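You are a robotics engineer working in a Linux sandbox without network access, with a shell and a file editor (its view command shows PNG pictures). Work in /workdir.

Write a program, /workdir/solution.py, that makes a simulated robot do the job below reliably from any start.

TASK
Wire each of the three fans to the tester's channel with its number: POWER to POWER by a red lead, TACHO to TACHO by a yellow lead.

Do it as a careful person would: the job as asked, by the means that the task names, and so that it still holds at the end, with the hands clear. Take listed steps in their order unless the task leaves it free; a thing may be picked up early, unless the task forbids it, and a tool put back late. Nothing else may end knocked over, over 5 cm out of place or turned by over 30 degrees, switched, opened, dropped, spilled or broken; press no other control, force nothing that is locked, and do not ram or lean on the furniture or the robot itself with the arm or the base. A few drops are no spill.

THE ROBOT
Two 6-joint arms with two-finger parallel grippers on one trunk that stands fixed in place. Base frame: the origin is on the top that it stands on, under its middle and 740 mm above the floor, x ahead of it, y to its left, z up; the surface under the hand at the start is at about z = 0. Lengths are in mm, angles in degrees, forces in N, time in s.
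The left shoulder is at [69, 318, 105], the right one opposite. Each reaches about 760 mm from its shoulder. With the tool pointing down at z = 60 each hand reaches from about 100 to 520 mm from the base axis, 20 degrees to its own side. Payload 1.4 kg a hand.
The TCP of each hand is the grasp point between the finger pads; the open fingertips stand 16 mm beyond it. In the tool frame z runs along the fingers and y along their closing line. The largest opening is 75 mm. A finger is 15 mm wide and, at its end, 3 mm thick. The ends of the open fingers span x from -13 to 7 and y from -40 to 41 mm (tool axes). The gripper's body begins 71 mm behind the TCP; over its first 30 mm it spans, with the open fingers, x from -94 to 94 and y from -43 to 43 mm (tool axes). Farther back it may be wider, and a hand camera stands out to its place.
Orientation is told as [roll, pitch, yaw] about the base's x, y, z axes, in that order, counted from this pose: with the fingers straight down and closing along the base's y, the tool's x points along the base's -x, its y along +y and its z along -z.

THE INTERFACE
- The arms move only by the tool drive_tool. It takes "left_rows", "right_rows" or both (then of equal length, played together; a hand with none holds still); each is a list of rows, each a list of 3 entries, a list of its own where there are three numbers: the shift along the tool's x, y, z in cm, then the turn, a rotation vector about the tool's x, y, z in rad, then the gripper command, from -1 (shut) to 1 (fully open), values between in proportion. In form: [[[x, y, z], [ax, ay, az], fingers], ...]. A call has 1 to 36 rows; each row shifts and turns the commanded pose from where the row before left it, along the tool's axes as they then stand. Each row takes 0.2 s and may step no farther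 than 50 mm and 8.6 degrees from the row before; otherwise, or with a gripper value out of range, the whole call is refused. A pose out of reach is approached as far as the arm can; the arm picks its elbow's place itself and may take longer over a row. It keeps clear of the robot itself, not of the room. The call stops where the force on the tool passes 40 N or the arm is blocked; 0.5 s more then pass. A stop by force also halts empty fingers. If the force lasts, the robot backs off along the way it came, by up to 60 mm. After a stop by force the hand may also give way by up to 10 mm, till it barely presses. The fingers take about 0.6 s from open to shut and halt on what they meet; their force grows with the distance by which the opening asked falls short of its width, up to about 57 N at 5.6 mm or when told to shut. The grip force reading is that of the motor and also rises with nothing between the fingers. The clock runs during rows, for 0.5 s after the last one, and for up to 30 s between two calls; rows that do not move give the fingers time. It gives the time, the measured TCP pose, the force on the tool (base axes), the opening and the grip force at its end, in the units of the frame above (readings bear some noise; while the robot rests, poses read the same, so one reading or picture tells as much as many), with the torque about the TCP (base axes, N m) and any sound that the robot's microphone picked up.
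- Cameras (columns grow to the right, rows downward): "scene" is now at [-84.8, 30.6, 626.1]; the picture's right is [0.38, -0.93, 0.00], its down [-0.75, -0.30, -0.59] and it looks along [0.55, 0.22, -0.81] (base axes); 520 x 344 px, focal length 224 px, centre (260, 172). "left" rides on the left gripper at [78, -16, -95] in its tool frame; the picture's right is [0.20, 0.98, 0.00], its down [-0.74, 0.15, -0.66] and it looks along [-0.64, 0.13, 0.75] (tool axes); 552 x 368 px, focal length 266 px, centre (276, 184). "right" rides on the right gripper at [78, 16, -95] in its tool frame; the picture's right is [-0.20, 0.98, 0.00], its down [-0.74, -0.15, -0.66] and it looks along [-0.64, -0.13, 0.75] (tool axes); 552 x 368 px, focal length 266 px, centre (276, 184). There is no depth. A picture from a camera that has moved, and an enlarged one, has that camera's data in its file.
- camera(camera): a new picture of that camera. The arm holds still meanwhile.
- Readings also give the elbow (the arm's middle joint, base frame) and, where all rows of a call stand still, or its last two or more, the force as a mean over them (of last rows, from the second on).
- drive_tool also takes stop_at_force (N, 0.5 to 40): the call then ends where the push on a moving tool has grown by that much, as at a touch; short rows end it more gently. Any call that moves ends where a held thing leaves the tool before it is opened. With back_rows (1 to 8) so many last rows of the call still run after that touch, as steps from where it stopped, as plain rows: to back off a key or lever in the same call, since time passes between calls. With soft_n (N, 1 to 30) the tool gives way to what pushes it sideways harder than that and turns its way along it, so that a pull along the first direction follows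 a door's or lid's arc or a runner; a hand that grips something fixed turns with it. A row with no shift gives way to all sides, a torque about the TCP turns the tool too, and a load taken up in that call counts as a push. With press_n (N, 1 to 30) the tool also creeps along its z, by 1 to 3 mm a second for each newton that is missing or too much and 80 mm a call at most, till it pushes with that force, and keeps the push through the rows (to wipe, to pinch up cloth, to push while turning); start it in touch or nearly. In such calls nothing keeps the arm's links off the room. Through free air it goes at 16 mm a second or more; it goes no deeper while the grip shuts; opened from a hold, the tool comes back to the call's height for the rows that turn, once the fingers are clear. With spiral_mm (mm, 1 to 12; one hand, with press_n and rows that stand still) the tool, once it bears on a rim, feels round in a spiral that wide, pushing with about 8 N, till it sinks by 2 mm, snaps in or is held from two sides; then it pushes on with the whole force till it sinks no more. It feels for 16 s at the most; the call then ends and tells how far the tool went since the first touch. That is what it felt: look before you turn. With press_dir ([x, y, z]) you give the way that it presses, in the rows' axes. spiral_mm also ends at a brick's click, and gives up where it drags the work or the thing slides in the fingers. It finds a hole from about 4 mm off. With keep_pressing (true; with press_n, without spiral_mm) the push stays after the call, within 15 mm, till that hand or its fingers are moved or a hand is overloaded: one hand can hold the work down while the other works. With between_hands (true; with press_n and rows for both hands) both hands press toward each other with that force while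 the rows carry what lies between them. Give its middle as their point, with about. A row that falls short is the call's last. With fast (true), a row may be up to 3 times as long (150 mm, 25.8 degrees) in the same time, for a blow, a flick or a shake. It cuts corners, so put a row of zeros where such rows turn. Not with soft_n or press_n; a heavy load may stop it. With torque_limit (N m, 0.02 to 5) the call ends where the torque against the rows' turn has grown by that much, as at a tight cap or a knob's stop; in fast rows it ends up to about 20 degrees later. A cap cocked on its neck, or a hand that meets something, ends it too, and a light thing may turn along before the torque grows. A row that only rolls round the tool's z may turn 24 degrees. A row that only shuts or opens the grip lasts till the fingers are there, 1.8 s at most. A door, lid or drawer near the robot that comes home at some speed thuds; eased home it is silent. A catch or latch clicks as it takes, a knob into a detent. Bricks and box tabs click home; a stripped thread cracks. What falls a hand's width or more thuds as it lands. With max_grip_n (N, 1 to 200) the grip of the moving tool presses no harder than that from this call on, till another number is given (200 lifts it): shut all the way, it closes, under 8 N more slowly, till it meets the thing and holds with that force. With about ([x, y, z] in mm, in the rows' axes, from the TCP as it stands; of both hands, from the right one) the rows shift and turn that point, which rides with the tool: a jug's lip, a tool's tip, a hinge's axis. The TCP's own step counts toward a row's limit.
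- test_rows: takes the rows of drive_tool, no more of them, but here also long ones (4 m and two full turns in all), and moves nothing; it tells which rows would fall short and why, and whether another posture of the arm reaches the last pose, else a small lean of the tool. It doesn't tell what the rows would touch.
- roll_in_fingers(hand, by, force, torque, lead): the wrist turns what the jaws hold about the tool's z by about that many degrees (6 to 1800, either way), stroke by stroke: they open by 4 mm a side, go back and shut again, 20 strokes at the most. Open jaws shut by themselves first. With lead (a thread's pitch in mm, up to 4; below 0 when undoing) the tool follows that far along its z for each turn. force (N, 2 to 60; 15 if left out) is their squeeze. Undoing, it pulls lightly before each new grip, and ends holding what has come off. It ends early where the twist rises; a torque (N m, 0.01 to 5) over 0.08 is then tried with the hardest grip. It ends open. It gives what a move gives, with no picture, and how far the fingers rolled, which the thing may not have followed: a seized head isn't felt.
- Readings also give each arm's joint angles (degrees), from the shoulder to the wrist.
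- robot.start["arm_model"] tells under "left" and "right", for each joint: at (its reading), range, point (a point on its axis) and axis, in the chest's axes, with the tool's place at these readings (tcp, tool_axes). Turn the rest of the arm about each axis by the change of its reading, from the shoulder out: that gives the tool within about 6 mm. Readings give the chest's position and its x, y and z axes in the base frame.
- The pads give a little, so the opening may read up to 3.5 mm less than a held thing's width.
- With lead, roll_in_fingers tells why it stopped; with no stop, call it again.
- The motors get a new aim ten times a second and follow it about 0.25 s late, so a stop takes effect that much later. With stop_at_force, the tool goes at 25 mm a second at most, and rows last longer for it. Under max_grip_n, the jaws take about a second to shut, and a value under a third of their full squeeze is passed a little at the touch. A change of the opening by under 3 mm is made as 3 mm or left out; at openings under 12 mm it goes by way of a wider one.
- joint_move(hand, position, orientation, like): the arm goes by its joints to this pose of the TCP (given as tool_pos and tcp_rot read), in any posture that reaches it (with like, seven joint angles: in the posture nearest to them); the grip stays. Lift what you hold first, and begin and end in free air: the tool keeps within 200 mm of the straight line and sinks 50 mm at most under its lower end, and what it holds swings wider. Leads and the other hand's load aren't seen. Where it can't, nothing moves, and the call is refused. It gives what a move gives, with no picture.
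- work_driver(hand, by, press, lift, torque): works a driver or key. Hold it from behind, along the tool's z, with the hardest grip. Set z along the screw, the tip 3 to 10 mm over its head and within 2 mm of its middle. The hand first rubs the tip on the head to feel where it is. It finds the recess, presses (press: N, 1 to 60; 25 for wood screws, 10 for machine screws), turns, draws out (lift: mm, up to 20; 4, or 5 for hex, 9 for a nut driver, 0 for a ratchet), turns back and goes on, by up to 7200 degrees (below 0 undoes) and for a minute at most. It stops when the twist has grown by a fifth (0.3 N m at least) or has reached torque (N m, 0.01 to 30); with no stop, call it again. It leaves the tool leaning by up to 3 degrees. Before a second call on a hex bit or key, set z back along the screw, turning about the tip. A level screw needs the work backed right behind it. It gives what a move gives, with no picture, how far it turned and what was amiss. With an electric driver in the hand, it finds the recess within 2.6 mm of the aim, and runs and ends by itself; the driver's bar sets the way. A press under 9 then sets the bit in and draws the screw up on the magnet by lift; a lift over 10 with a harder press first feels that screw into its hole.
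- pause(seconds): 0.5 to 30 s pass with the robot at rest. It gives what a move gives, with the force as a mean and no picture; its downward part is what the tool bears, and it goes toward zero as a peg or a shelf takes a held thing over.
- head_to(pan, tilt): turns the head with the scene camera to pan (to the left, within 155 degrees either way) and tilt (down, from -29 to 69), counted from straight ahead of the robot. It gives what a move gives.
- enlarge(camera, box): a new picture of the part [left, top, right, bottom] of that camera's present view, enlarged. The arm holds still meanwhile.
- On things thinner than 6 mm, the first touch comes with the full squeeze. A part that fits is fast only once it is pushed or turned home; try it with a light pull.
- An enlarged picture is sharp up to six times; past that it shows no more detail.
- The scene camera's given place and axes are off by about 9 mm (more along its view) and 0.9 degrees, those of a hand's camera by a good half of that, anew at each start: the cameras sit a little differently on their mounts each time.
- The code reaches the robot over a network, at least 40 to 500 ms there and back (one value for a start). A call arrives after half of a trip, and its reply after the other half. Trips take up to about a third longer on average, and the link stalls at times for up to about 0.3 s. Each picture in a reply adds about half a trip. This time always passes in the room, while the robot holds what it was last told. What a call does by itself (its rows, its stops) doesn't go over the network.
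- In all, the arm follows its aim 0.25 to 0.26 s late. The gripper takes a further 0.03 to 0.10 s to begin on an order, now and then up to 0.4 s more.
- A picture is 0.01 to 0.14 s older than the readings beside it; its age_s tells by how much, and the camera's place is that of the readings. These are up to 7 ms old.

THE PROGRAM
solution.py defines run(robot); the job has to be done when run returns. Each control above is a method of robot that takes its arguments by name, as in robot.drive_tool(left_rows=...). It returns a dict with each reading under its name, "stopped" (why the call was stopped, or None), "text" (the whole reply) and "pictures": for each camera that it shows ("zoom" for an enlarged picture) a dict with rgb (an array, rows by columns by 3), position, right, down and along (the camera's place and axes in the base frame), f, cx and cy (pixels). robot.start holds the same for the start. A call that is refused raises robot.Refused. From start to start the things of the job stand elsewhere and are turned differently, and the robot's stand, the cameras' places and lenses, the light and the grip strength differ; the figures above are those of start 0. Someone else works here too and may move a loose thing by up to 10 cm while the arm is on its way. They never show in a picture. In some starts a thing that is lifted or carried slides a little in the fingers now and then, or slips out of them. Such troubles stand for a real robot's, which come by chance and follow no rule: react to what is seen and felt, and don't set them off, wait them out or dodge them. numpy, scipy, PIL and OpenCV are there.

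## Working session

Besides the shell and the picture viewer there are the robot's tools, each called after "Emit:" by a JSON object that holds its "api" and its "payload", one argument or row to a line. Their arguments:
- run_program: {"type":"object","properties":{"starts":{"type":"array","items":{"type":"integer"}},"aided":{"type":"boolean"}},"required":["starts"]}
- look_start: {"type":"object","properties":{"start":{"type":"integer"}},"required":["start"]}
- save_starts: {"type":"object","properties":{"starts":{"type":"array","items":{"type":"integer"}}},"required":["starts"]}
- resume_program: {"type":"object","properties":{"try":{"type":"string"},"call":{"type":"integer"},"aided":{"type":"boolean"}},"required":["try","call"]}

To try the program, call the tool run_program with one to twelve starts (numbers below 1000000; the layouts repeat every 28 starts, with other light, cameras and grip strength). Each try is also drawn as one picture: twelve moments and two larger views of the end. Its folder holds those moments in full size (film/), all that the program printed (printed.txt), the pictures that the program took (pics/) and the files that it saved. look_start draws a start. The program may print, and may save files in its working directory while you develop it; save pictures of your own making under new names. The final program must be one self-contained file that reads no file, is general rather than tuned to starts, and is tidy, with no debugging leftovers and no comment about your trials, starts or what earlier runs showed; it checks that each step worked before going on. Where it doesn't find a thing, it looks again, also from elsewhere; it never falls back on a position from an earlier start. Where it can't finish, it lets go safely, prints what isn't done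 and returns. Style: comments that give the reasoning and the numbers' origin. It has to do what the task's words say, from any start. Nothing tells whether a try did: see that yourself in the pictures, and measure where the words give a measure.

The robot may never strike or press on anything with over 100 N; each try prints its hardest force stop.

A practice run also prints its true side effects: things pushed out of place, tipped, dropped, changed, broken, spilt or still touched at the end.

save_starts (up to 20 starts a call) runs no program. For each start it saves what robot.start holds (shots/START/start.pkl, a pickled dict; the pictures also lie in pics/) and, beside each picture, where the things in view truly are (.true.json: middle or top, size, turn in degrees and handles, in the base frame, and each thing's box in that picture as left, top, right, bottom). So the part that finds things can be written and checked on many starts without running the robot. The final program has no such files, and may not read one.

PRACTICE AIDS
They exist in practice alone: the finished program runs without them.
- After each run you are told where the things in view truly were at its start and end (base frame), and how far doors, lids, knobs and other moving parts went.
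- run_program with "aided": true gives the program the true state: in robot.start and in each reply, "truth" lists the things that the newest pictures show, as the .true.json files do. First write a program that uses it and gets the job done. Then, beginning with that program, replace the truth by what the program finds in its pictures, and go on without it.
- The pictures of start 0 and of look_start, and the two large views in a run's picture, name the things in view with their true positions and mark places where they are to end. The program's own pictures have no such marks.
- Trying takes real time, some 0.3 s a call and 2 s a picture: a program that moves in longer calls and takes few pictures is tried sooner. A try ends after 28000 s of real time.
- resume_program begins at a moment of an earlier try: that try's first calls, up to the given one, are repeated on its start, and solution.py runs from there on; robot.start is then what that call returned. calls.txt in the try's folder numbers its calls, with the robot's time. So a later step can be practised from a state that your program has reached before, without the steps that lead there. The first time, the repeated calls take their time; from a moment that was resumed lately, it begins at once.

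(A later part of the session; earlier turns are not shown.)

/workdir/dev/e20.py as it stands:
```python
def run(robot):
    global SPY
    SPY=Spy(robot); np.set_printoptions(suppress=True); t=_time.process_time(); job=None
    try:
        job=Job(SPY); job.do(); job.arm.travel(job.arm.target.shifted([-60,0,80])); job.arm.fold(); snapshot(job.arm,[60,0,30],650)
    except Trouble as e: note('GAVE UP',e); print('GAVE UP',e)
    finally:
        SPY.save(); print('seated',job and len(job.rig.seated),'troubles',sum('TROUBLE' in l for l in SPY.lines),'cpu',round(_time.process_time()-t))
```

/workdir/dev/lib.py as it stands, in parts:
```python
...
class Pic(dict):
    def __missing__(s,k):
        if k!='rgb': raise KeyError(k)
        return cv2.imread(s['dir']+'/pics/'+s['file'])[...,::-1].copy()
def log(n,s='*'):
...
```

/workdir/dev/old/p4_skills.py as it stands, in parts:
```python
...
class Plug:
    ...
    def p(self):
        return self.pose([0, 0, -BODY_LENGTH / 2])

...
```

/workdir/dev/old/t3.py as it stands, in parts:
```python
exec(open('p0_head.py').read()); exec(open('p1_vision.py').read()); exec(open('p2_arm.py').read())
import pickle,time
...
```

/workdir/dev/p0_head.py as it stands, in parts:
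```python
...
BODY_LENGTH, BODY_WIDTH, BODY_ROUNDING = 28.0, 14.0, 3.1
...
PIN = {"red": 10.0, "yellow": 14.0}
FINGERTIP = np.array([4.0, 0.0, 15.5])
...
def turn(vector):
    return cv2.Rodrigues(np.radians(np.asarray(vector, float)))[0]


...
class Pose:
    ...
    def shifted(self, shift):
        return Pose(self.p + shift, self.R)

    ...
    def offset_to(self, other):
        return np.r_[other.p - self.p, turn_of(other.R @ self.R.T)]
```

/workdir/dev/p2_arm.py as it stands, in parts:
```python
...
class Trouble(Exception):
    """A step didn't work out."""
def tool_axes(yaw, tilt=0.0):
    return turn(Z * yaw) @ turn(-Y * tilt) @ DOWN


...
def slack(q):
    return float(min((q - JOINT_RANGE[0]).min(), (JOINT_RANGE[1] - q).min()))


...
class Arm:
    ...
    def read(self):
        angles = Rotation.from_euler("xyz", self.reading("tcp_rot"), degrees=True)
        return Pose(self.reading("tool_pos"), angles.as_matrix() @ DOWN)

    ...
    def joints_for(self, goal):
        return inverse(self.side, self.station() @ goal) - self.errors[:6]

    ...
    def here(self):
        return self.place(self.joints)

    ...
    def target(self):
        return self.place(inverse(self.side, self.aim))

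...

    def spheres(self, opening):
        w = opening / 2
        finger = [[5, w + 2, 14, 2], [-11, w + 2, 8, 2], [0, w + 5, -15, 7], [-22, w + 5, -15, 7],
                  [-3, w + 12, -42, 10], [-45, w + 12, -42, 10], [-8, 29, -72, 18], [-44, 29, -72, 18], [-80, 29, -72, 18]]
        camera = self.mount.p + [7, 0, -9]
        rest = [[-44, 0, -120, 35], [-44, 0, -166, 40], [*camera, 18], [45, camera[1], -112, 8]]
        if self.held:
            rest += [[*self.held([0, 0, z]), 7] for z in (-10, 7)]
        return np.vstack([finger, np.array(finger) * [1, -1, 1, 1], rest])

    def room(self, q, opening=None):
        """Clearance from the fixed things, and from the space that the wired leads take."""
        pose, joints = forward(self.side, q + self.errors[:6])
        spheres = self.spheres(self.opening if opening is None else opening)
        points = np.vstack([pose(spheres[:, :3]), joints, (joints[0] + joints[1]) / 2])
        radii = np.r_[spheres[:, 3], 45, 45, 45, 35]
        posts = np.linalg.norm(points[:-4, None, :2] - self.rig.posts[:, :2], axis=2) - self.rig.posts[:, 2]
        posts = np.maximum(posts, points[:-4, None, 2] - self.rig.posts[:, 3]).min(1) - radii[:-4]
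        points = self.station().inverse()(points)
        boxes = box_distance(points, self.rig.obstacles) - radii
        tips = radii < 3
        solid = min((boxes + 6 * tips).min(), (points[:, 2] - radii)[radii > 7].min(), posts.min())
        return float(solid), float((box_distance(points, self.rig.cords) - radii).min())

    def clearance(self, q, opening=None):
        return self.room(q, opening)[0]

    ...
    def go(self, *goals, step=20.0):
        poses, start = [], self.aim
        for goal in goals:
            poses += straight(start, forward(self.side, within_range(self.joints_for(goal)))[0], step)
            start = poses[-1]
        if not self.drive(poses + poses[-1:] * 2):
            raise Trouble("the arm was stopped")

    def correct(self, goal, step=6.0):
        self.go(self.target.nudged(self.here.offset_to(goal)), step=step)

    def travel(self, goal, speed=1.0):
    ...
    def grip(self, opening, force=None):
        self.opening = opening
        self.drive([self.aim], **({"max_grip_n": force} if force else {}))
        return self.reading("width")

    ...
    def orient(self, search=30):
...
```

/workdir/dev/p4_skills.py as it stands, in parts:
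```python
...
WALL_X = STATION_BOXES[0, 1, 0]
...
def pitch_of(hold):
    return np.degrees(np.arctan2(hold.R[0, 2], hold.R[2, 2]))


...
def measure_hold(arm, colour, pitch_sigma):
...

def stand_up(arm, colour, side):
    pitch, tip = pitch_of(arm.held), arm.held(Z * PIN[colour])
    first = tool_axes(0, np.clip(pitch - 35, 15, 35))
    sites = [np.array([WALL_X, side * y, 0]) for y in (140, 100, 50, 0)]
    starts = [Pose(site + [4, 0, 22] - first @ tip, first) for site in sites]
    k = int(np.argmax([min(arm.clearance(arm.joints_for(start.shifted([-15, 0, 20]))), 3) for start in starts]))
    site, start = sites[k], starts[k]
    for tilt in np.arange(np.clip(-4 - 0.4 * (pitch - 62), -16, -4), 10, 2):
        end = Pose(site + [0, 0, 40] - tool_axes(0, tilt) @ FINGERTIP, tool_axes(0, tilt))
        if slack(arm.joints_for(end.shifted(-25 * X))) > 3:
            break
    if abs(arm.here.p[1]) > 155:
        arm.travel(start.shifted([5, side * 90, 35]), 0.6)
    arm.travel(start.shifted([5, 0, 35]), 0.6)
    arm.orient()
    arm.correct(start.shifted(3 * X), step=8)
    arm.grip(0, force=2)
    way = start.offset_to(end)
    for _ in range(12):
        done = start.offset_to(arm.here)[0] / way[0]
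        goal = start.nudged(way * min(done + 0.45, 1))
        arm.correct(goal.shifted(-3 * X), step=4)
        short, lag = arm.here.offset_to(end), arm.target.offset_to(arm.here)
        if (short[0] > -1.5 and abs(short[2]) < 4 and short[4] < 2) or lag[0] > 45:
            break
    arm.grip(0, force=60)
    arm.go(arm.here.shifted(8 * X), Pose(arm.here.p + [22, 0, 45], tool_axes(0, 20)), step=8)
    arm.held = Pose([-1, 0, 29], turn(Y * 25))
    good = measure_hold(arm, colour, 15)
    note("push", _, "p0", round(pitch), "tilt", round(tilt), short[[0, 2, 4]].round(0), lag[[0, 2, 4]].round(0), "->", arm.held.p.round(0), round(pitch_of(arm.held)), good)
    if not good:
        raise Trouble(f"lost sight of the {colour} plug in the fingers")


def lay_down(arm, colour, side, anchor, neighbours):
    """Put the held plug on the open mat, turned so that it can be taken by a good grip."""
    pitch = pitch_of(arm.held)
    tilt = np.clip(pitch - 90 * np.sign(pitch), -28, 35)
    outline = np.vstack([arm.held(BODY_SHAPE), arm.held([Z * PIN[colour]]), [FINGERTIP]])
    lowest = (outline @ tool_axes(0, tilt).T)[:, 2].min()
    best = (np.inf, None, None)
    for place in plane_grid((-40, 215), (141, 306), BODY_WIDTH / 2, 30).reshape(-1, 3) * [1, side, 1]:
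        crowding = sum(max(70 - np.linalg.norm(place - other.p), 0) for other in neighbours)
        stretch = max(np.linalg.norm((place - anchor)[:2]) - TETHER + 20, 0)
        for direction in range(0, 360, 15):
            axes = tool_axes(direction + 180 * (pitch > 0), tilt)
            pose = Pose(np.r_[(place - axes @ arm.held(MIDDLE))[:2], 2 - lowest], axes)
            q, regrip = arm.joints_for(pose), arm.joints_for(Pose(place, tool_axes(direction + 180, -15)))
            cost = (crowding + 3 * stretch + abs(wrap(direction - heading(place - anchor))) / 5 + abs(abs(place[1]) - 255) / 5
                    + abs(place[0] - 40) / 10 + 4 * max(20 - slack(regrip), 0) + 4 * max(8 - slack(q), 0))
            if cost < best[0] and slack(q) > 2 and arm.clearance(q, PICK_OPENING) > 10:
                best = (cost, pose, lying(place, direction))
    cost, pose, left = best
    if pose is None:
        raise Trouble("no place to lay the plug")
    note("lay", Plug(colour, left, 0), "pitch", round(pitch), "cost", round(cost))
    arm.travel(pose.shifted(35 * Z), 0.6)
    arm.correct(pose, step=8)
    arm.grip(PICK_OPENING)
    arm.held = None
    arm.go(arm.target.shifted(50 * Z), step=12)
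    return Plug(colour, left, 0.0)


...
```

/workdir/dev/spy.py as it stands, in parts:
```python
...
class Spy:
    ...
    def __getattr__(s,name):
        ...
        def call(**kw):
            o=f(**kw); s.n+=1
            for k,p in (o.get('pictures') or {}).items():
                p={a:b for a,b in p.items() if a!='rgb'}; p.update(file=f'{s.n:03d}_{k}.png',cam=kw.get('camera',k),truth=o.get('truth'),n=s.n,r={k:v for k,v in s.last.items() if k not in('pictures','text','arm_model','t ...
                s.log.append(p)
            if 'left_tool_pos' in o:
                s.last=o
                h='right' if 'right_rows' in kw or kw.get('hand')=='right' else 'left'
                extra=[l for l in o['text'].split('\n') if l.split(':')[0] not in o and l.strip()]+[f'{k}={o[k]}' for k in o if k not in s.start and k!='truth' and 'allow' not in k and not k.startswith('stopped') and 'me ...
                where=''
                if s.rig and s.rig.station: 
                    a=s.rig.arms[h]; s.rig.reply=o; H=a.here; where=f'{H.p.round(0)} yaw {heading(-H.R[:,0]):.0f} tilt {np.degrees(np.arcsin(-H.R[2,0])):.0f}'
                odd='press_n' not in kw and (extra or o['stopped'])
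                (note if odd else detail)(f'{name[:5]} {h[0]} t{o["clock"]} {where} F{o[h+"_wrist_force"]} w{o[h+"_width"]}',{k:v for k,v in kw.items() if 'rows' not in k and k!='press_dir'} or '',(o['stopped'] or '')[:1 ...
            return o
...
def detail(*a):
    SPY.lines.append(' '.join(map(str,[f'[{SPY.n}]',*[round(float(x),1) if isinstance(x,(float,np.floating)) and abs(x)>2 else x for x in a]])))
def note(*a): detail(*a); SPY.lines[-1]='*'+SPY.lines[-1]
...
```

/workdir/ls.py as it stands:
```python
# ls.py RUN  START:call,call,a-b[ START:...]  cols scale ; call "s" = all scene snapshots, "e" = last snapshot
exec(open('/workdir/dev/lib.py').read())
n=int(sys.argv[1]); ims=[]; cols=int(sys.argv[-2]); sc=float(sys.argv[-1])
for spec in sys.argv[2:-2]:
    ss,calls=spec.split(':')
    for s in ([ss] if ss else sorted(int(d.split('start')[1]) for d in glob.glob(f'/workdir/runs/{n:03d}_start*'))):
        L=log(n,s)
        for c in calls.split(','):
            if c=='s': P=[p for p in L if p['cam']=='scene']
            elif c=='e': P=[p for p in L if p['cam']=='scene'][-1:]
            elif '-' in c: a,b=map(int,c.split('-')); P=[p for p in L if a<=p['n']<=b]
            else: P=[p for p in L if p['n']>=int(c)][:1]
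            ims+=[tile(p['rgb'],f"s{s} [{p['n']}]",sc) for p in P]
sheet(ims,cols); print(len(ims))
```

Emit:
{"api": "run_program", "payload": {
  "starts": [0,3],
  "aided": true
}}

```text
start 0: the program ran to its end; ended at 991 s after 425 calls; force stops 0; side effects: none; picture: runs/022_start0/film.png
truly, at the start (base frame, mm): red test lead middle [261.0, 489.0, 3.0]; red plug middle [183.0, 420.0, 7.0], turned -115.0 degrees; red plug middle [223.0, 393.0, 7.0], turned -114.0 degrees; red test lead middle [355.0, -164.0, 3.0]; red plug middle [345.0, -62.0, 7.0], turned -94.0 degrees; red plug middle [393.0, -68.0, 7.0], turned -81.0 degrees; red test lead middle [441.0, 520.0, 4.0]; red plug middle [475.0, 422.0, 7.0], turned -154.0 degrees; red plug middle [517.0, 450.0, 7.0], turned -96.0 degrees; yellow test lead middle [178.0, -107.0, 3.0]; yellow plug middle [184.0, -2.0, 7.0], turned -105.0 degrees; yellow plug middle [230.0, -16.0, 7.0], turned -113.0 degrees; yellow test lead middle [424.0, 562.0, 4.0]; yellow plug middle [364.0, 476.0, 7.0], turned -108.0 degrees; yellow plug middle [412.0, 455.0, 7.0], turned -38.0 degrees; yellow test lead middle [468.0, -138.0, 3.0]
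truly, at the end (base frame, mm): red test lead middle [314.0, 408.0, 15.0]; red plug middle [241.0, 460.0, 10.0], turned 94.0 degrees; red plug middle [315.0, 500.0, 10.0], turned 40.0 degrees; red test lead middle [355.0, -164.0, 3.0]; red plug middle [345.0, -62.0, 7.0], turned -94.0 degrees; red plug middle [393.0, -68.0, 7.0], turned -81.0 degrees; red test lead middle [441.0, 520.0, 4.0]; red plug middle [475.0, 422.0, 7.0], turned -154.0 degrees; red plug middle [517.0, 450.0, 7.0], turned -96.0 degrees; yellow test lead middle [178.0, -107.0, 3.0]; yellow plug middle [184.0, -2.0, 7.0], turned -105.0 degrees; yellow plug middle [230.0, -16.0, 7.0], turned -113.0 degrees; yellow test lead middle [424.0, 562.0, 4.0]; yellow plug middle [364.0, 476.0, 7.0], turned -107.0 degrees; yellow plug middle [412.0, 455.0, 7.0], turned -101.0 degrees; yellow test lead middle [468.0, -138.0, 3.0]
GAVE UP the red lead of fan 2 isn't plugged in
seated 0 troubles 5 cpu 28

start 3: the program ran to its end; ended at 1133 s after 514 calls; force stops 0; side effects: none; picture: runs/022_start3/film.png
truly, at the start (base frame, mm): red test lead middle [216.0, 22.0, 3.0]; red plug middle [198.0, -80.0, 7.0], turned -76.0 degrees; red plug middle [246.0, -77.0, 7.0], turned -76.0 degrees; red test lead middle [371.0, -676.0, 3.0]; red plug middle [373.0, -573.0, 7.0], turned -101.0 degrees; red plug middle [420.0, -585.0, 7.0], turned -88.0 degrees; red test lead middle [587.0, -13.0, 3.0]; yellow test lead middle [237.0, -688.0, 3.0]; yellow plug middle [225.0, -584.0, 7.0], turned -95.0 degrees; yellow plug middle [273.0, -590.0, 7.0], turned -103.0 degrees; yellow test lead middle [377.0, -16.0, 3.0]; yellow plug middle [301.0, -89.0, 7.0], turned -117.0 degrees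; yellow plug middle [341.0, -115.0, 7.0], turned -133.0 degrees; yellow test lead middle [505.0, -668.0, 3.0]; yellow plug middle [463.0, -571.0, 7.0], turned -78.0 degrees; yellow plug middle [510.0, -563.0, 7.0], turned -86.0 degrees
truly, at the end (base frame, mm): red test lead middle [396.0, -59.0, 14.0]; red plug middle [356.0, 0.0, 9.0], turned -140.0 degrees; red plug middle [351.0, -43.0, 12.0], turned -30.0 degrees; red test lead middle [371.0, -676.0, 3.0]; red plug middle [373.0, -573.0, 7.0], turned -101.0 degrees; red plug middle [420.0, -585.0, 7.0], turned -88.0 degrees; red test lead middle [587.0, -13.0, 3.0]; yellow test lead middle [237.0, -688.0, 3.0]; yellow plug middle [225.0, -584.0, 7.0], turned -95.0 degrees; yellow plug middle [273.0, -590.0, 7.0], turned -103.0 degrees; yellow test lead middle [351.0, -11.0, 3.0]; yellow plug middle [252.0, -66.0, 7.0], turned -135.0 degrees; yellow plug middle [331.0, -120.0, 7.0], turned -131.0 degrees; yellow test lead middle [505.0, -668.0, 3.0]; yellow plug middle [463.0, -571.0, 7.0], turned -78.0 degrees
GAVE UP the red lead of fan 2 isn't plugged in
seated 0 troubles 5 cpu 36
```

```bash
cd /workdir; ls runs/022_start0; grep -h '^\*' runs/022_start0/detail.txt | cut -c1-260 | head -24; grep -h '^\*' runs/022_start3/detail.txt | cut -c1-260 | head -12
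```

```text
calls.txt
detail.txt
film
film.png
log.pkl
pics
printed.txt
solution.py
*[13] survey 2 [r(241,255,6)@-54q100, r(199,227,6)@-59q98, r(-94,225,6)@-124q98, r(-54,198,7)@-124q100, y(135,262,9)@-110q100, y(88,284,9)@-109q100]
*[16] grasp r(-93,222,10)@-124q86 yaw 55 tilt/lean [-20.  -1.] cost 17
*[44] push 11 p0 74 tilt -9 [-12.   4.   4.] [17. -1. -5.] -> [11.  0. 24.] 55 True
*[44] lay r(-10,275,7)@150q0 pitch 55 cost 10
*[50] grasp r(-9,276,10)@152q92 yaw -28 tilt/lean [-26.  -0.] cost 16
*[77] push 10 p0 61 tilt -4 [ 2.  4. -0.] [ 45. -15. -11.] -> [-2.  0. 30.] 31 True
*[77] lay r(20,275,7)@135q0 pitch 31 cost 8
*[83] grasp r(18,277,8)@139q90 yaw -42 tilt/lean [-17.  -2.] cost 17
*[109] push 9 p0 68 tilt -7 [ 1.  3. -0.] [ 34. -11.  -8.] -> [-3.  0. 30.] 30 True
*[109] lay r(20,275,7)@135q0 pitch 30 cost 8
*[113] TROUBLE no good grip on the red plug
*[123] survey 3 [r(240,255,7)@-55q100, r(198,227,7)@-59q100, r(8,203,7)@172q100, r(25,274,7)@140q88, y(136,262,7)@-110q100, y(88,284,8)@-109q100]
*[125] grasp r(8,203,9)@172q89 yaw -8 tilt/lean [-10.   2.] cost 22
*[149] push 7 p0 80 tilt -11 [2. 2. 2.] [ 33. -12.  -9.] -> [-3.  0. 30.] 23 True
*[149] lay r(-40,245,7)@165q0 pitch 23 cost 11
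*[155] grasp r(-34,242,13)@143/s25r-1q88 yaw -20 tilt/lean [-28.   3.] cost 17
*[179] push 7 p0 44 tilt -4 [1. 3. 1.] [35. -3. -9.] -> [-2.  0. 28.] 25 True
*[179] lay r(-40,245,7)@165q0 pitch 25 cost 11
*[185] grasp r(-32,240,13)@140/s29r-1q91 yaw -34 tilt/lean [-26.  -7.] cost 15
*[209] push 7 p0 62 tilt -4 [ 2.  4. -0.] [36. -9. -9.] -> [-3.  0. 30.] 19 True
*[209] lay r(-40,245,7)@165q0 pitch 19 cost 11
*[213] TROUBLE no good grip on the red plug
*[225] survey 3 [r(198,228,7)@-58q98, r(240,255,7)@-56q100, r(26,181,8)@-65q97, r(-34,239,7)@163q92, y(88,284,7)@-109q100, y(129,256,0)@-132/s-68r7q79]
*[228] grasp r(-34,239,9)@167q87 yaw -14 tilt/lean [-26.  -1.] cost 16
*[18] survey 3 [r(-78,225,6)@-86q93, r(-31,229,4)@-86q93, y(66,192,7)@-123q100, y(25,218,7)@-123q100, r(344,194,7)@-84q100, r(296,189,7)@-84q64]
*[21] grasp r(-82,228,11)@-86q93 yaw 94 tilt/lean [-20.   0.] cost 16
*[48] push 9 p0 69 tilt -7 [2. 1. 1.] [28. -6. -8.] -> [-2. -0. 31.] 20 True
*[48] lay r(20,305,7)@135q0 pitch 20 cost 14
*[56] grasp r(28,321,9)@-164q86 yaw 17 tilt/lean [-8.  2.] cost 22
*[82] push 9 p0 76 tilt -10 [ 2. -2.  0.] [ 34. -15.  -8.] -> [-4.  0. 32.] 26 True
*[82] lay r(20,305,7)@135q0 pitch 26 cost 14
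*[90] grasp r(37,303,7)@-143q89 yaw 37 tilt/lean [-0.  1.] cost 31
*[112] push 5 p0 91 tilt -15 [-12.   5.  25.] [ 51.   4. -12.] -> [17. -0. 12.] 82 True
*[112] lay r(80,275,7)@120q0 pitch 82 cost 11
*[116] TROUBLE no good grip on the red plug
*[128] survey 3 [r(345,194,7)@-84q100, r(78,267,13)@92/s15r-28q79, r(2,184,9)@-149q96, r(297,189,7)@-84q76, y(65,192,7)@-123q100, y(26,218,8)@-123q100]
```

```bash
cd /workdir; awk -F'[][]' '$2>=24 && $2<=44' runs/022_start0/detail.txt | cut -c1-200; echo; awk -F'[][]' '$2>=98 && $2<=112' runs/022_start3/detail.txt | cut -c1-200; python3 ls.py 22 3:97,101,112 0:23,27,44 3 1
```

```text
[24] hold [15.3  0.3 16.8] 74 0.74
[25] drive l t60.8 [ 44. 140.  89.] yaw 0 tilt 35 F[-0.3, 0.1, 1.4] w13.4   
[26] drive l t64.3 [43. 50. 89.] yaw -0 tilt 35 F[0.2, -0.1, 1.1] w13.4   
[27] orient 401
[28] drive l t67.2 [43. 50. 53.] yaw 0 tilt 35 F[0.2, 0.5, 1.0] w13.4   
[29] drive l t68.6 [43. 50. 51.] yaw 0 tilt 35 F[1.1, 0.3, 0.4] w13.9 {'max_grip_n': 2}  
[30] drive l t70.3 [38. 49. 52.] yaw -0 tilt 36 F[1.0, -0.2, 1.0] w13.9   
[31] drive l t74.2 [48. 49. 55.] yaw 0 tilt 6 F[0.1, -0.6, -0.7] w13.9   
[32] drive l t80.1 [28. 50. 53.] yaw 0 tilt 61 F[2.1, -1.0, 0.8] w13.9   
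[33] drive l t86.8 [49. 48. 50.] yaw -0 tilt -4 F[0.4, -1.3, -1.4] w13.9   
[34] drive l t93.7 [23. 50. 54.] yaw 1 tilt 63 F[0.7, 0.3, -0.2] w13.9   
[35] drive l t100.6 [47. 49. 51.] yaw -0 tilt -4 F[1.3, 0.1, -0.8] w13.9   
[36] drive l t106.7 [24. 50. 55.] yaw 1 tilt 53 F[1.7, 0.2, 0.4] w13.9   
[37] drive l t112.8 [46. 49. 51.] yaw -0 tilt -4 F[0.7, 0.2, -0.1] w13.9   
[38] drive l t118.5 [24. 49. 55.] yaw 0 tilt 49 F[1.8, 0.7, 0.5] w13.9   
[39] drive l t124.2 [46. 49. 51.] yaw -0 tilt -5 F[0.7, -0.1, -0.6] w13.9   
[40] drive l t129.6 [25. 50. 56.] yaw 1 tilt 46 F[0.8, -0.3, 0.8] w13.9   
[41] drive l t135.1 [45. 49. 50.] yaw -0 tilt -5 F[0.0, 0.3, 0.1] w13.9   
[42] drive l t136.5 [46. 49. 50.] yaw -0 tilt -5 F[2.3, -0.6, 0.4] w13.0 {'max_grip_n': 60}  
[43] drive l t140.6 [65. 45. 95.] yaw -0 tilt 19 F[2.2, -1.1, 1.1] w13.0   
[44] hold [10.8  0.2 24.3] 55 0.92
*[44] push 11 p0 74 tilt -9 [-12.   4.   4.] [17. -1. -5.] -> [11.  0. 24.] 55 True
*[44] lay r(-10,275,7)@150q0 pitch 55 cost 10

[98] hold [18.2 -0.2  8.5] 91 0.76
[99] drive r t235.0 [52. 92. 79.] yaw 0 tilt 34 F[0.8, 1.1, 0.3] w13.5   
[100] drive r t238.6 [54.  1. 82.] yaw -0 tilt 35 F[-0.6, 0.1, 0.4] w13.5   
[101] orient 289
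[102] drive r t241.6 [51.  0. 46.] yaw -0 tilt 35 F[-0.3, 0.8, -0.3] w13.5   
[103] drive r t243.0 [51.  0. 45.] yaw -0 tilt 35 F[0.0, -0.4, -0.3] w13.9 {'max_grip_n': 2}  
[104] drive r t245.2 [50.  0. 47.] yaw 0 tilt 21 F[-0.6, -0.3, -2.4] w13.9   
[105] drive r t247.1 [50. -1. 50.] yaw -0 tilt 16 F[0.6, -0.2, -1.6] w13.9   
[106] drive r t248.9 [48. -0. 52.] yaw 0 tilt 17 F[5.7, -1.1, 0.7] w13.9   
[107] drive r t251.0 [49. -1. 48.] yaw 0 tilt 11 F[4.1, -1.1, 0.8] w13.9   
[108] drive r t252.9 [48. -0. 50.] yaw 0 tilt 12 F[7.0, -1.3, 1.1] w13.9   
[109] drive r t254.7 [47. -0. 49.] yaw -0 tilt 10 F[4.0, -1.0, 1.1] w13.9   
[110] drive r t255.6 [47. -1. 49.] yaw 0 tilt 10 F[4.9, 0.9, 0.4] w12.9 {'max_grip_n': 60}  
[111] drive r t261.1 [66.  1. 91.] yaw -0 tilt 19 F[-1.5, 0.3, -1.9] w12.9   
[112] hold [16.9 -0.1 12.2] 82 0.83
*[112] push 5 p0 91 tilt -15 [-12.   5.  25.] [ 51.   4. -12.] -> [17. -0. 12.] 82 True
*[112] lay r(80,275,7)@120q0 pitch 82 cost 11[ WARN:0@0.286] global loadsave.cpp:275 findDecoder imread_('/workdir/runs/022_start3/pics/098_zoom.png'): can't open/read file: check file path/integrity
Traceback (most recent call last):
  File "/workdir/ls.py", line 13, in <module>
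    ims+=[tile(p['rgb'],f"s{s} [{p['n']}]",sc) for p in P]
               ~^^^^^^^
  File "<string>", line 8, in __missing__
TypeError: 'NoneType' object is not subscriptable
```

View /workdir/view/a.png

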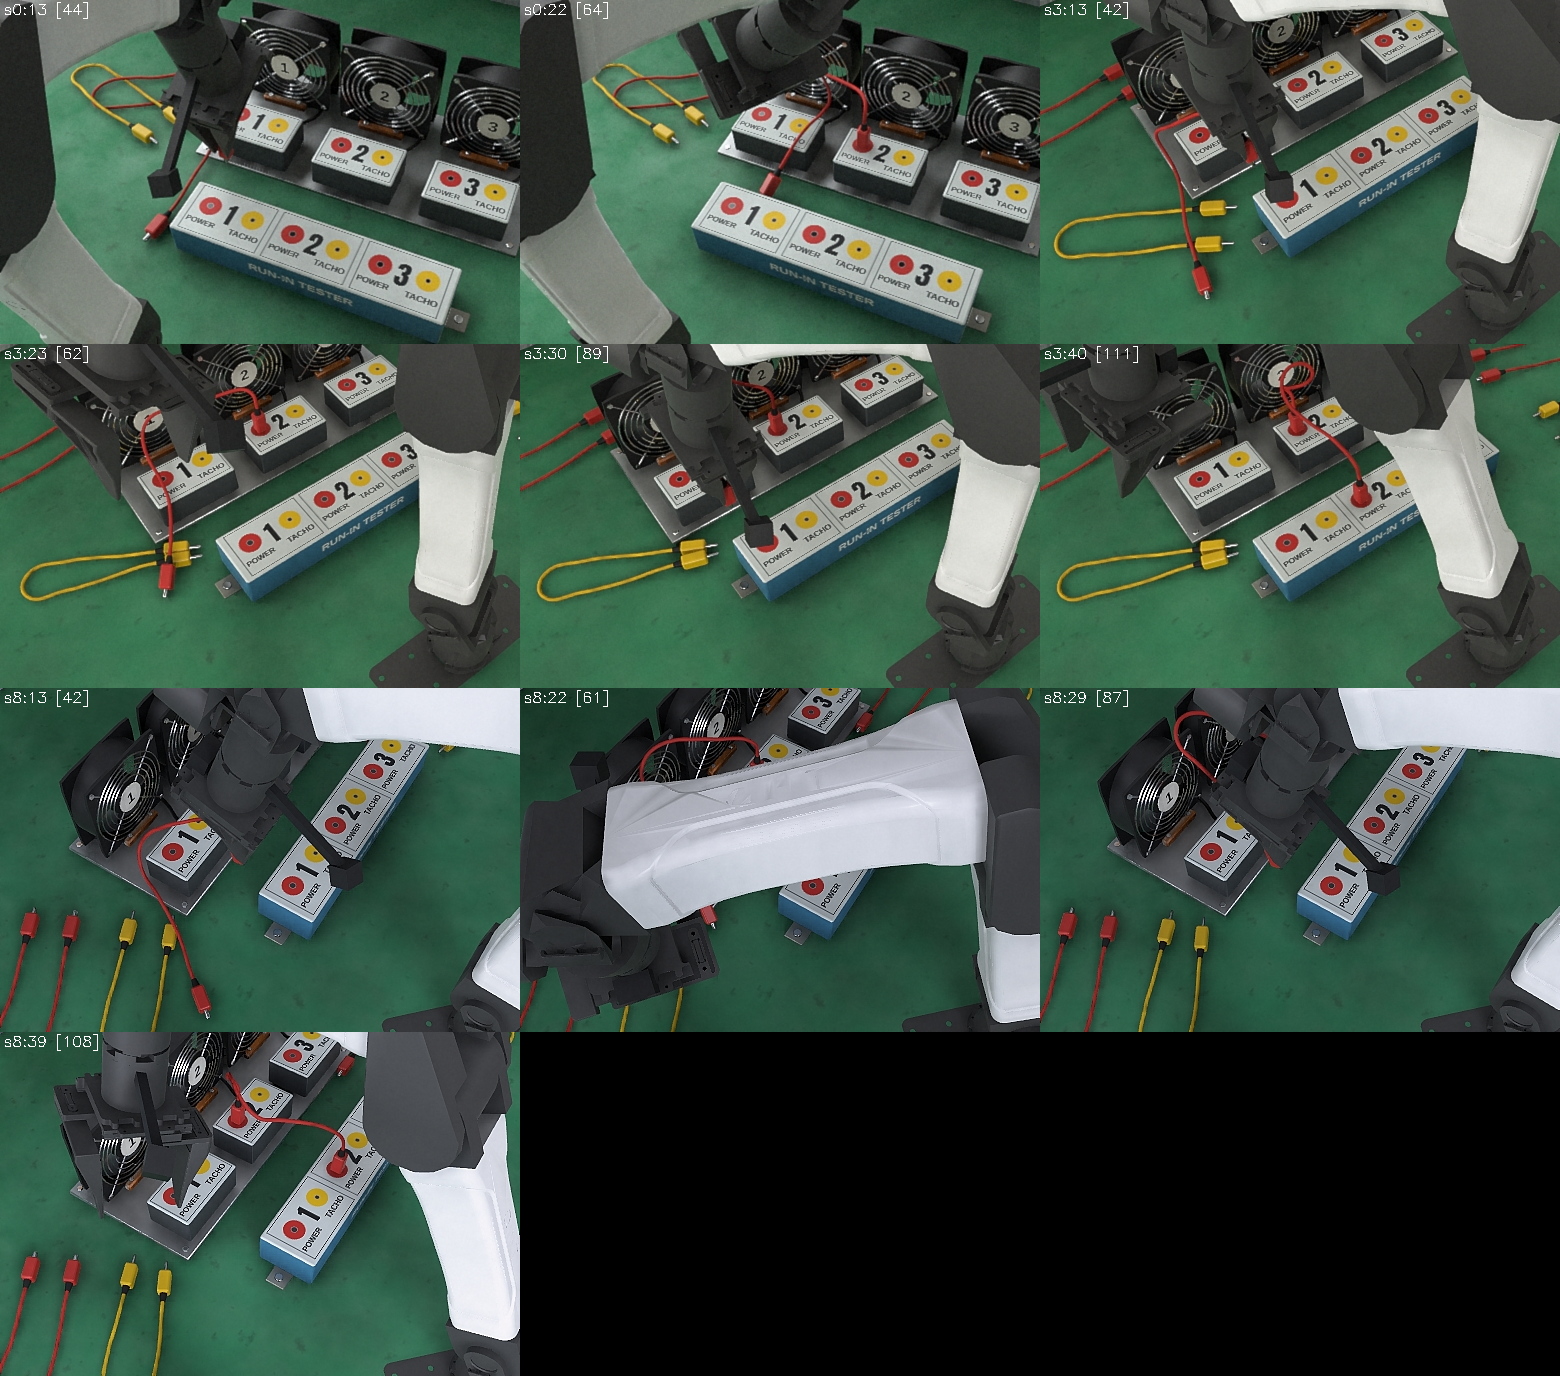

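```bash
cd /workdir/dev; ls ../runs/022_start3/pics | wc -l; python3 - <<'EOF'
s=open('p2_arm.py').read()
s=s.replace('''    def spheres(self, opening):
        w = opening / 2
''','''    def spheres(self, opening=None):
        w = (self.opening if opening is None else opening) / 2
''').replace("        if self.held:\n            rest +=","        if self.held and opening is None:\n            rest +=").replace("self.spheres(self.opening if opening is None else opening)","self.spheres(opening)")
open('p2_arm.py','w').write(s)
s=open('p4_skills.py').read()
a=s.index('def stand_up'); b=s.index('def lay_down')
s=s[:a]+'''def stand_up(arm, colour, side):
    pitch, tip = pitch_of(arm.held), arm.held(Z * PIN[colour])
    at = lambda point, place, tilt: Pose(place - tool_axes(0, tilt) @ point, tool_axes(0, tilt))
    sites = [np.array([WALL_X, side * y, 0]) for y in (140, 100, 50, 0)]
    site = max(sites, key=lambda site: min(arm.clearance(arm.joints_for(at(FINGERTIP, site + [12, 0, 45], 30)), BODY_WIDTH), 3))
    first, last = np.clip(pitch - 35, 15, 38), np.clip(-4 - 0.4 * (pitch - 62), -10, -4)
    while slack(arm.joints_for(at(FINGERTIP, site + [-25, 0, 40], last))) < 3 and last < 10:
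        last += 2
    start = at(tip, site + [5, 0, 22], first)
    if abs(arm.here.p[1]) > 155:
        arm.travel(start.shifted([5, side * 90, 35]), 0.6)
    arm.travel(start.shifted([5, 0, 35]), 0.6)
    arm.orient()
    arm.correct(start, step=8)
    arm.grip(0, force=2)
    for tilt, gap in ((first - 4, 9), ((first + last) / 2, 4), (last, 0)):
        goal = at(FINGERTIP, site + [gap, 0, 41], tilt)
        for _ in range(5):
            arm.correct(goal.shifted(-3 * X), step=4)
            short, lag = arm.here.offset_to(goal), arm.target.offset_to(arm.here)
            if (short[0] > -2 - gap / 3 and abs(short[2]) < 4 + gap) or lag[0] > 42:
                break
    arm.grip(0, force=60)
    arm.go(arm.here.shifted(8 * X), Pose(arm.here.p + [22, 0, 45], tool_axes(0, 20)), step=8)
    arm.held = Pose([-1, 0, 29], turn(Y * 25))
    good = measure_hold(arm, colour, 15)
    note("push y", site[1], "p0", round(pitch), "tilt", round(last), short[[0, 2, 4]].round(0), lag[[0, 2, 4]].round(0), "->", arm.held.p.round(0), round(pitch_of(arm.held)), good)
    if not good:
        raise Trouble(f"lost sight of the {colour} plug in the fingers")


'''+s[b:]
open('p4_skills.py','w').write(s)
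s=open('spy.py').read()
s=s.replace("p={a:b for a,b in p.items() if a!='rgb'}; p.update(file=f'{s.n:03d}_{k}.png',","jpg=cv2.imencode('.jpg',p['rgb'][...,::-1],[cv2.IMWRITE_JPEG_QUALITY,98,cv2.IMWRITE_JPEG_SAMPLING_FACTOR,cv2.IMWRITE_JPEG_SAMPLING_FACTOR_444])[1]; p={a:b for a,b in p.items() if a!='rgb'}; p.update(jpg=jpg,")
open('spy.py','w').write(s)
s=open('lib.py').read()
s=s.replace("cv2.imread(s['dir']+'/pics/'+s['file'])","cv2.imdecode(s['jpg'],1)")
open('lib.py','w').write(s)
EOF
sed -i "1a import os; os.path.exists('/workdir/view/a.png') and os.remove('/workdir/view/a.png')" ../ls.py
cat > ../n.sh <<'EOF'
#!/bin/sh
# n.sh RUN START [from to] : notes, or all details in a range of calls
f=/workdir/runs/$(printf %03d $1)_start$2/detail.txt
if [ -z "$3" ]; then grep -h '^\*' $f | cut -c2-${W:-230}; else awk -F'[][]' -v a=$3 -v b=$4 '$2>=a && $2<=b' $f | cut -c1-${W:-200}; fi
EOF
chmod +x ../n.sh; sh mk.sh e20.py
```

```text
268
```

Emit:
{"api": "run_program", "payload": {
  "starts": [0,3],
  "aided": true
}}

```text
start 0: the program ran to its end; ended at 1420 s after 747 calls; force stops 0; side effects: none; picture: runs/023_start0/film.png
truly, at the start (base frame, mm): red test lead middle [261.0, 489.0, 3.0]; red plug middle [183.0, 420.0, 7.0], turned -115.0 degrees; red plug middle [223.0, 393.0, 7.0], turned -114.0 degrees; red test lead middle [355.0, -164.0, 3.0]; red plug middle [345.0, -62.0, 7.0], turned -94.0 degrees; red plug middle [393.0, -68.0, 7.0], turned -81.0 degrees; red test lead middle [441.0, 520.0, 4.0]; red plug middle [475.0, 422.0, 7.0], turned -154.0 degrees; red plug middle [517.0, 450.0, 7.0], turned -96.0 degrees; yellow test lead middle [178.0, -107.0, 3.0]; yellow plug middle [184.0, -2.0, 7.0], turned -105.0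 degrees; yellow plug middle [230.0, -16.0, 7.0], turned -113.0 degrees; yellow test lead middle [424.0, 562.0, 4.0]; yellow plug middle [364.0, 476.0, 7.0], turned -108.0 degrees; yellow plug middle [412.0, 455.0, 7.0], turned -38.0 degrees; yellow test lead middle [468.0, -138.0, 3.0]
truly, at the end (base frame, mm): red test lead middle [403.0, 312.0, 92.0]; red plug middle [417.0, 221.0, 62.0], turned -179.0 degrees; red plug middle [336.0, 305.0, 15.0], turned -76.0 degrees; red test lead middle [353.0, 124.0, 129.0]; red plug middle [418.0, 86.0, 60.0], turned -1.0 degrees; red plug middle [277.0, 122.0, 60.0], turned -52.0 degrees; red test lead middle [358.0, 328.0, 93.0]; red plug middle [417.0, 356.0, 61.0], turned 178.0 degrees; red plug middle [277.0, 321.0, 59.0], turned -8.0 degrees; yellow test lead middle [343.0, 165.0, 138.0]; yellow plug middle [417.0, 169.0, 57.0], turned -2.0 degrees; yellow plug middle [277.0, 169.0, 57.0], turned 179.0 degrees; yellow test lead middle [355.0, 317.0, 70.0]; yellow plug middle [417.0, 304.0, 58.0], turned -171.0 degrees; yellow plug middle [277.0, 269.0, 57.0], turned 146.0 degrees; yellow test lead middle [444.0, -11.0, 39.0]
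GAVE UP the yellow lead of fan 3 isn't plugged in
seated 11 troubles 11 cpu 74

start 3: the program ran to its end; ended at 409 s after 200 calls; force stops 0; side effects: none; picture: runs/023_start3/film.png
truly, at the start (base frame, mm): red test lead middle [216.0, 22.0, 3.0]; red plug middle [198.0, -80.0, 7.0], turned -76.0 degrees; red plug middle [246.0, -77.0, 7.0], turned -76.0 degrees; red test lead middle [371.0, -676.0, 3.0]; red plug middle [373.0, -573.0, 7.0], turned -101.0 degrees; red plug middle [420.0, -585.0, 7.0], turned -88.0 degrees; red test lead middle [587.0, -13.0, 3.0]; yellow test lead middle [237.0, -688.0, 3.0]; yellow plug middle [225.0, -584.0, 7.0], turned -95.0 degrees; yellow plug middle [273.0, -590.0, 7.0], turned -103.0 degrees; yellow test lead middle [377.0, -16.0, 3.0]; yellow plug middle [301.0, -89.0, 7.0], turned -117.0 degrees; yellow plug middle [341.0, -115.0, 7.0], turned -133.0 degrees; yellow test lead middle [505.0, -668.0, 3.0]; yellow plug middle [463.0, -571.0, 7.0], turned -78.0 degrees; yellow plug middle [510.0, -563.0, 7.0], turned -86.0 degrees
truly, at the end (base frame, mm): red test lead middle [371.0, -676.0, 3.0]; red plug middle [373.0, -573.0, 7.0], turned -101.0 degrees; red plug middle [420.0, -585.0, 7.0], turned -88.0 degrees; red test lead middle [587.0, -13.0, 3.0]; red plug middle [573.0, -116.0, 7.0], turned -74.0 degrees; red plug middle [621.0, -111.0, 7.0], turned -73.0 degrees; yellow test lead middle [237.0, -688.0, 3.0]; yellow plug middle [225.0, -584.0, 7.0], turned -95.0 degrees; yellow plug middle [273.0, -590.0, 7.0], turned -103.0 degrees; yellow test lead middle [385.0, -26.0, 3.0]; yellow plug middle [337.0, -118.0, 7.0], turned 85.0 degrees; yellow plug middle [352.0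, -123.0, 7.0], turned -117.0 degrees; yellow test lead middle [505.0, -668.0, 3.0]; yellow plug middle [463.0, -571.0, 7.0], turned -78.0 degrees
GAVE UP the yellow lead of fan 1 isn't plugged in
seated 2 troubles 5 cpu 24
```

```bash
cd /workdir; ./n.sh 23 0; echo; ./n.sh 23 3; python3 ls.py 23 0:s 4 0.7
```

```text
[14] survey 2 [r(199,227,6)@-58q98, r(241,255,6)@-54q98, r(-94,225,6)@-124q97, r(-54,198,7)@-125q98, y(135,262,9)@-110q100, y(88,284,9)@-109q100]
[17] grasp r(-94,222,10)@-124q87 yaw 56 tilt/lean [-20.  -0.] cost 17
[40] push y 140.0 p0 61 tilt -4 [ 2.  2. -0.] [ 33. -12.  -8.] -> [-2.  0. 30.] 28 True
[51] insert ('fan', 2, 'red') yaw 0 tip [0.3 0.1 3.5] 0.1 211 -> [ 0.4 -0.1 -9.8] ['snap']
[71] survey 3 [r(198,227,8)@-60q100, r(3,177,5)@148q100, r(239,254,9)@-56q100, y(136,262,7)@-111q95, y(92,283,6)@-106q94]
[76] grasp r(4,178,13)@149/s7r-13q81 yaw -27 tilt/lean [ 16. -23.] cost 86
[99] push y 140.0 p0 101 tilt -10 [3. 6. 2.] [ 42.  -8. -11.] -> [-3.  0. 29.] 30 True
[110] insert ('tester', 2, 'red') yaw 0 tip [-0.1  0.2  2.3] 0.1 465 -> [  0.7  -0.1 -10. ] ['snap']
[115] grasp y(91,282,9)@-105q93 yaw 75 tilt/lean [-10.  -0.] cost 22
[138] push y 140.0 p0 80 tilt -10 [2. 3. 2.] [30. -6. -7.] -> [-5.  0. 34.] 25 True
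[151] insert ('fan', 1, 'yellow') yaw 0 tip [ 0.1 -0.2  3.3] 0.0 169 -> [  0.1   0.2 -13.5] ['snap']
[161] survey 1 [r(211,250,8)@6/s6r0q85, y(181,218,9)@-32q79]
[164] TROUBLE the yellow plug isn't where it was seen
[176] survey 1 [r(210,252,10)@4/s6r2q91, y(183,219,12)@-33/s1r38q92]
[179] TROUBLE the yellow plug isn't where it was seen
[190] survey 1 [r(210,252,9)@4/s6r2q89, y(183,219,12)@-33/s1r38q92]
[193] TROUBLE the yellow plug isn't where it was seen
[204] survey 1 [r(211,252,9)@4/s6r2q91, y(186,219,8)@-33q70]
[209] grasp y(186,223,23)@-12/s-36r33q61 yaw 161 tilt/lean [-27.  26.] cost 65
[227] drive l t486.2 [ 37. 140.  49.] yaw 0 tilt -8 F[1.3, 0.5, 0.5] w0.0  stopped in row 11 (left hand): the held thing left the tool; the commanded pose is now the measured one 
[227] TROUBLE the arm was stopped
[242] survey 1 [r(208,215,7)@11q100, y(84,151,7)@99q93]
[243] drive l t510.5 [ 63. 137. 107.] yaw 70 tilt 19 F[2.0, -1.0, 1.7] w30.2   ['heard=pop']
[247] grasp y(85,155,11)@-81q100 yaw 100 tilt/lean [-27. -19.] cost 68
[271] push y 140.0 p0 67 tilt -6 [ 2.  4. -0.] [ 31. -12.  -7.] -> [-5. -0. 30.] 33 True
[286] insert ('tester', 1, 'yellow') yaw -30 tip [0.2 0.1 2.8] 0.2 417 -> [  0.5   0.2 -13.7] ['snap']
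[292] TROUBLE the red plug isn't where it was seen
[306] survey 1 [r(182,222,7)@22q100, r(171,196,11)@-18q98, r(79,105,6)@-166q77]
[308] grasp r(183,224,10)@23q87 yaw 28 tilt/lean [ 27. -10.] cost 103
[316] lay r(50,275,7)@105q0 pitch -63 cost 9
[324] grasp r(59,272,8)@98/s-0r6q92 yaw -81 tilt/lean [-10.   6.] cost 24
[347] push y 140.0 p0 80 tilt -10 [2. 4. 2.] [31. -7. -8.] -> [-4. -0. 32.] 17 True
[360] insert ('fan', 1, 'red') yaw 0 tip [-0.2  0.7  3.2] 0.2 82 -> [  2.1   0.2 -11.3] ['snap']
[374] survey 1 [r(159,211,22)@90/s42r-21q91]
[376] grasp r(157,210,27)@89/s43r-21q92 yaw -91 tilt/lean [23. -0.] cost 77
[398] push y 140.0 p0 70 tilt -7 [ 3. 11.  2.] [ 50.  -4. -13.] -> [-3. -0. 19.] 48 True
[399] drive l t805.1 [  4. 137. 103.] yaw -7 tilt 44 F[2.9, -0.1, 0.3] w13.0   ["left hand out of reach, approached as far as the arm can=row 10 (row 10: the arm would meet the robot's body; short by 5.0 mm and 2.0 degrees)"]
[399] TROUBLE the arm was stopped on its way
[401] lay r(20,275,7)@135q0 pitch 48 cost 6
[417] survey 1 [r(19,242,7)@174q100, r(57,108,16)@-150/s39r-21q77]
[419] grasp r(19,243,11)@175/s17r11q84 yaw 0 tilt/lean [-10.  10.] cost 18
[444] push y 140.0 p0 78 tilt -10 [ 2.  3. -0.] [ 34. -23.  -9.] -> [-4.  0. 33.] 24 True
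[455] insert ('tester', 1, 'red') yaw -10 tip [ 0.2 -0.3  3.4] 0.2 348 -> [ 0.1  0.1 -9.6] ['snap']
[463] survey 2 [r(116,-265,5)@82q87, r(68,-258,6)@82q97, y(199,-230,10)@72q100, y(245,-245,9)@73q100, y(-47,-212,9)@73q97, y(-92,-198,9)@74q97]
[465] grasp y(-94,-195,6)@73q95 yaw -107 tilt/lean [-10.  -0.] cost 22
[489] push y -140.0 p0 81 tilt -10 [ 2.  3. -0.] [ 25. -17.  -5.] -> [-5.  0. 32.] 24 True
[502] insert ('fan', 2, 'yellow') yaw 0 tip [0.2 0.3 3.6] 0.2 226 -> [ -0.   -0.1 -13.6] ['snap']
[522] survey 3 [r(68,-259,6)@83q92, r(116,-264,6)@83q90, y(26,-200,7)@-175q99, y(199,-229,9)@71q93, y(247,-249,1)@-102/s10r11q88, y(244,-244,10)@72q100, r(61,121,8)@-132q72]
[525] grasp y(28,-199,10)@-173q95 yaw 7 tilt/lean [-8. -2.] cost 24
[548] push y -140.0 p0 81 tilt -10 [2. 3. 0.] [ 23. -15.  -5.] -> [-4.  0. 28.] 18 True
[561] insert ('tester', 2, 'yellow') yaw 0 tip [-0.5 -0.5  2. ] 0.1 418 -> [  0.6  -0.1 -14.4] ['snap']
[566] grasp r(67,-260,10)@83q90 yaw -97 tilt/lean [ 1. 10.] cost 39
[590] push y -140.0 p0 90 tilt -10 [ 2.  3. -0.] [ 27. -13.  -6.] -> [-3.  0. 30.] 23 True
[601] insert ('fan', 3, 'red') yaw 0 tip [0.4 0.5 3.6] 0.1 165 -> [ 0.1 -0.  -9.6] ['snap']
[612] survey 1 [r(119,-220,7)@-120q92, y(199,-230,9)@73q100, y(244,-244,9)@72q100]
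[614] grasp r(117,-220,17)@-113/s38r-11q92 yaw 64 tilt/lean [28. -9.] cost 44
[640] push y -140.0 p0 83 tilt -10 [2. 1. 0.] [ 40. -23.  -9.] -> [-3. -0. 24.] 28 True
[651] insert ('tester', 3, 'red') yaw 40 tip [-0.   0.2  3.7] 0.4 358 -> [-0.1 -1.  -9. ] ['snap']
[657] grasp y(198,-233,8)@71q80 yaw -117 tilt/lean [-14.  20.] cost 63
[682] push y -140.0 p0 93 tilt -10 [2. 3. 0.] [18. -9. -4.] -> [-5.  0. 36.] 16 True
[691] insert ('fan', 3, 'yellow') yaw 0 tip [0.1 0.7 2.8] 0.5 147 -> [  0.1  -0.4 -13.3] ['snap']
[701] survey 1 [y(289,-225,7)@-8q100]
[701] TROUBLE no way to grip the yellow plug
[712] survey 1 [y(289,-225,7)@-10q100]
[712] TROUBLE no way to grip the yellow plug
[724] survey 1 [y(289,-225,6)@-12q100]
[724] TROUBLE no way to grip the yellow plug
[734] survey 1 [y(289,-225,6)@-12q95]
[734] TROUBLE no way to grip the yellow plug
[744] survey 1 [y(289,-225,6)@-12q97]
[744] TROUBLE no way to grip the yellow plug
[747] GAVE UP the yellow lead of fan 3 isn't plugged in

[26] survey 7 [r(-78,225,6)@-86q93, r(-31,229,5)@-86q93, y(66,192,7)@-123q100, y(26,218,7)@-123q100, r(344,194,7)@-84q100, r(291,196,6)@-5q79]
[28] grasp r(-81,227,9)@-86q92 yaw 95 tilt/lean [-20.   1.] cost 17
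[52] push y 140.0 p0 69 tilt -7 [ 3.  1. -1.] [ 27. -11.  -6.] -> [-3. -0. 32.] 20 True
[65] insert ('fan', 2, 'red') yaw 0 tip [ 0.1 -0.   2.1] 0.3 213 -> [ 0.4 -0.1 -9.9] ['snap']
[74] survey 1 [r(41,226,7)@132q87, r(304,190,69)@-66/s27r-37q86, y(50,196,6)@-114q72]
[76] grasp r(41,228,10)@132q92 yaw -49 tilt/lean [-8. -4.] cost 25
[100] push y 140.0 p0 63 tilt -5 [ 3.  4. -0.] [ 36. -16.  -9.] -> [-1.  0. 25.] 26 True
[111] insert ('tester', 2, 'red') yaw 0 tip [-0.6  0.   2. ] 0.2 445 -> [ 0.2  0.2 -9.8] ['snap']
[116] grasp y(46,196,8)@-111q83 yaw 69 tilt/lean [-10.   1.] cost 29
[123] TROUBLE missed the yellow plug
[132] survey 1 [y(68,190,6)@-121q93, y(51,193,6)@-111q93]
[135] grasp y(52,195,11)@-111q81 yaw 69 tilt/lean [-10.   1.] cost 24
[141] drive r t294.9 [ 54. 197.  35.] yaw 69 tilt -10 F[-0.1, -0.7, 0.1] w0.0 {'max_grip_n': 20} stopped in row 1 (right hand): the held thing left the tool; the commanded pose is now the measured one 
[142] TROUBLE missed the yellow plug
[151] survey 1 [y(70,189,5)@-120q96, y(54,193,6)@-110q87]
[154] grasp y(55,194,12)@-111q79 yaw 69 tilt/lean [-10.   0.] cost 24
[161] TROUBLE missed the yellow plug
[169] survey 1 [r(60,50,226)@-95/s33r-44q64, y(72,188,5)@-119q100, y(56,194,5)@-110q93]
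[172] grasp y(57,195,12)@-109q79 yaw 71 tilt/lean [-20.   1.] cost 24
[179] TROUBLE missed the yellow plug
[187] survey 1 [y(74,186,5)@-119q93, y(58,191,6)@-111q93]
[190] grasp y(59,193,13)@-110q79 yaw 70 tilt/lean [-10.   0.] cost 24
[197] TROUBLE missed the yellow plug
[200] GAVE UP the yellow lead of fan 1 isn't plugged in
22
```

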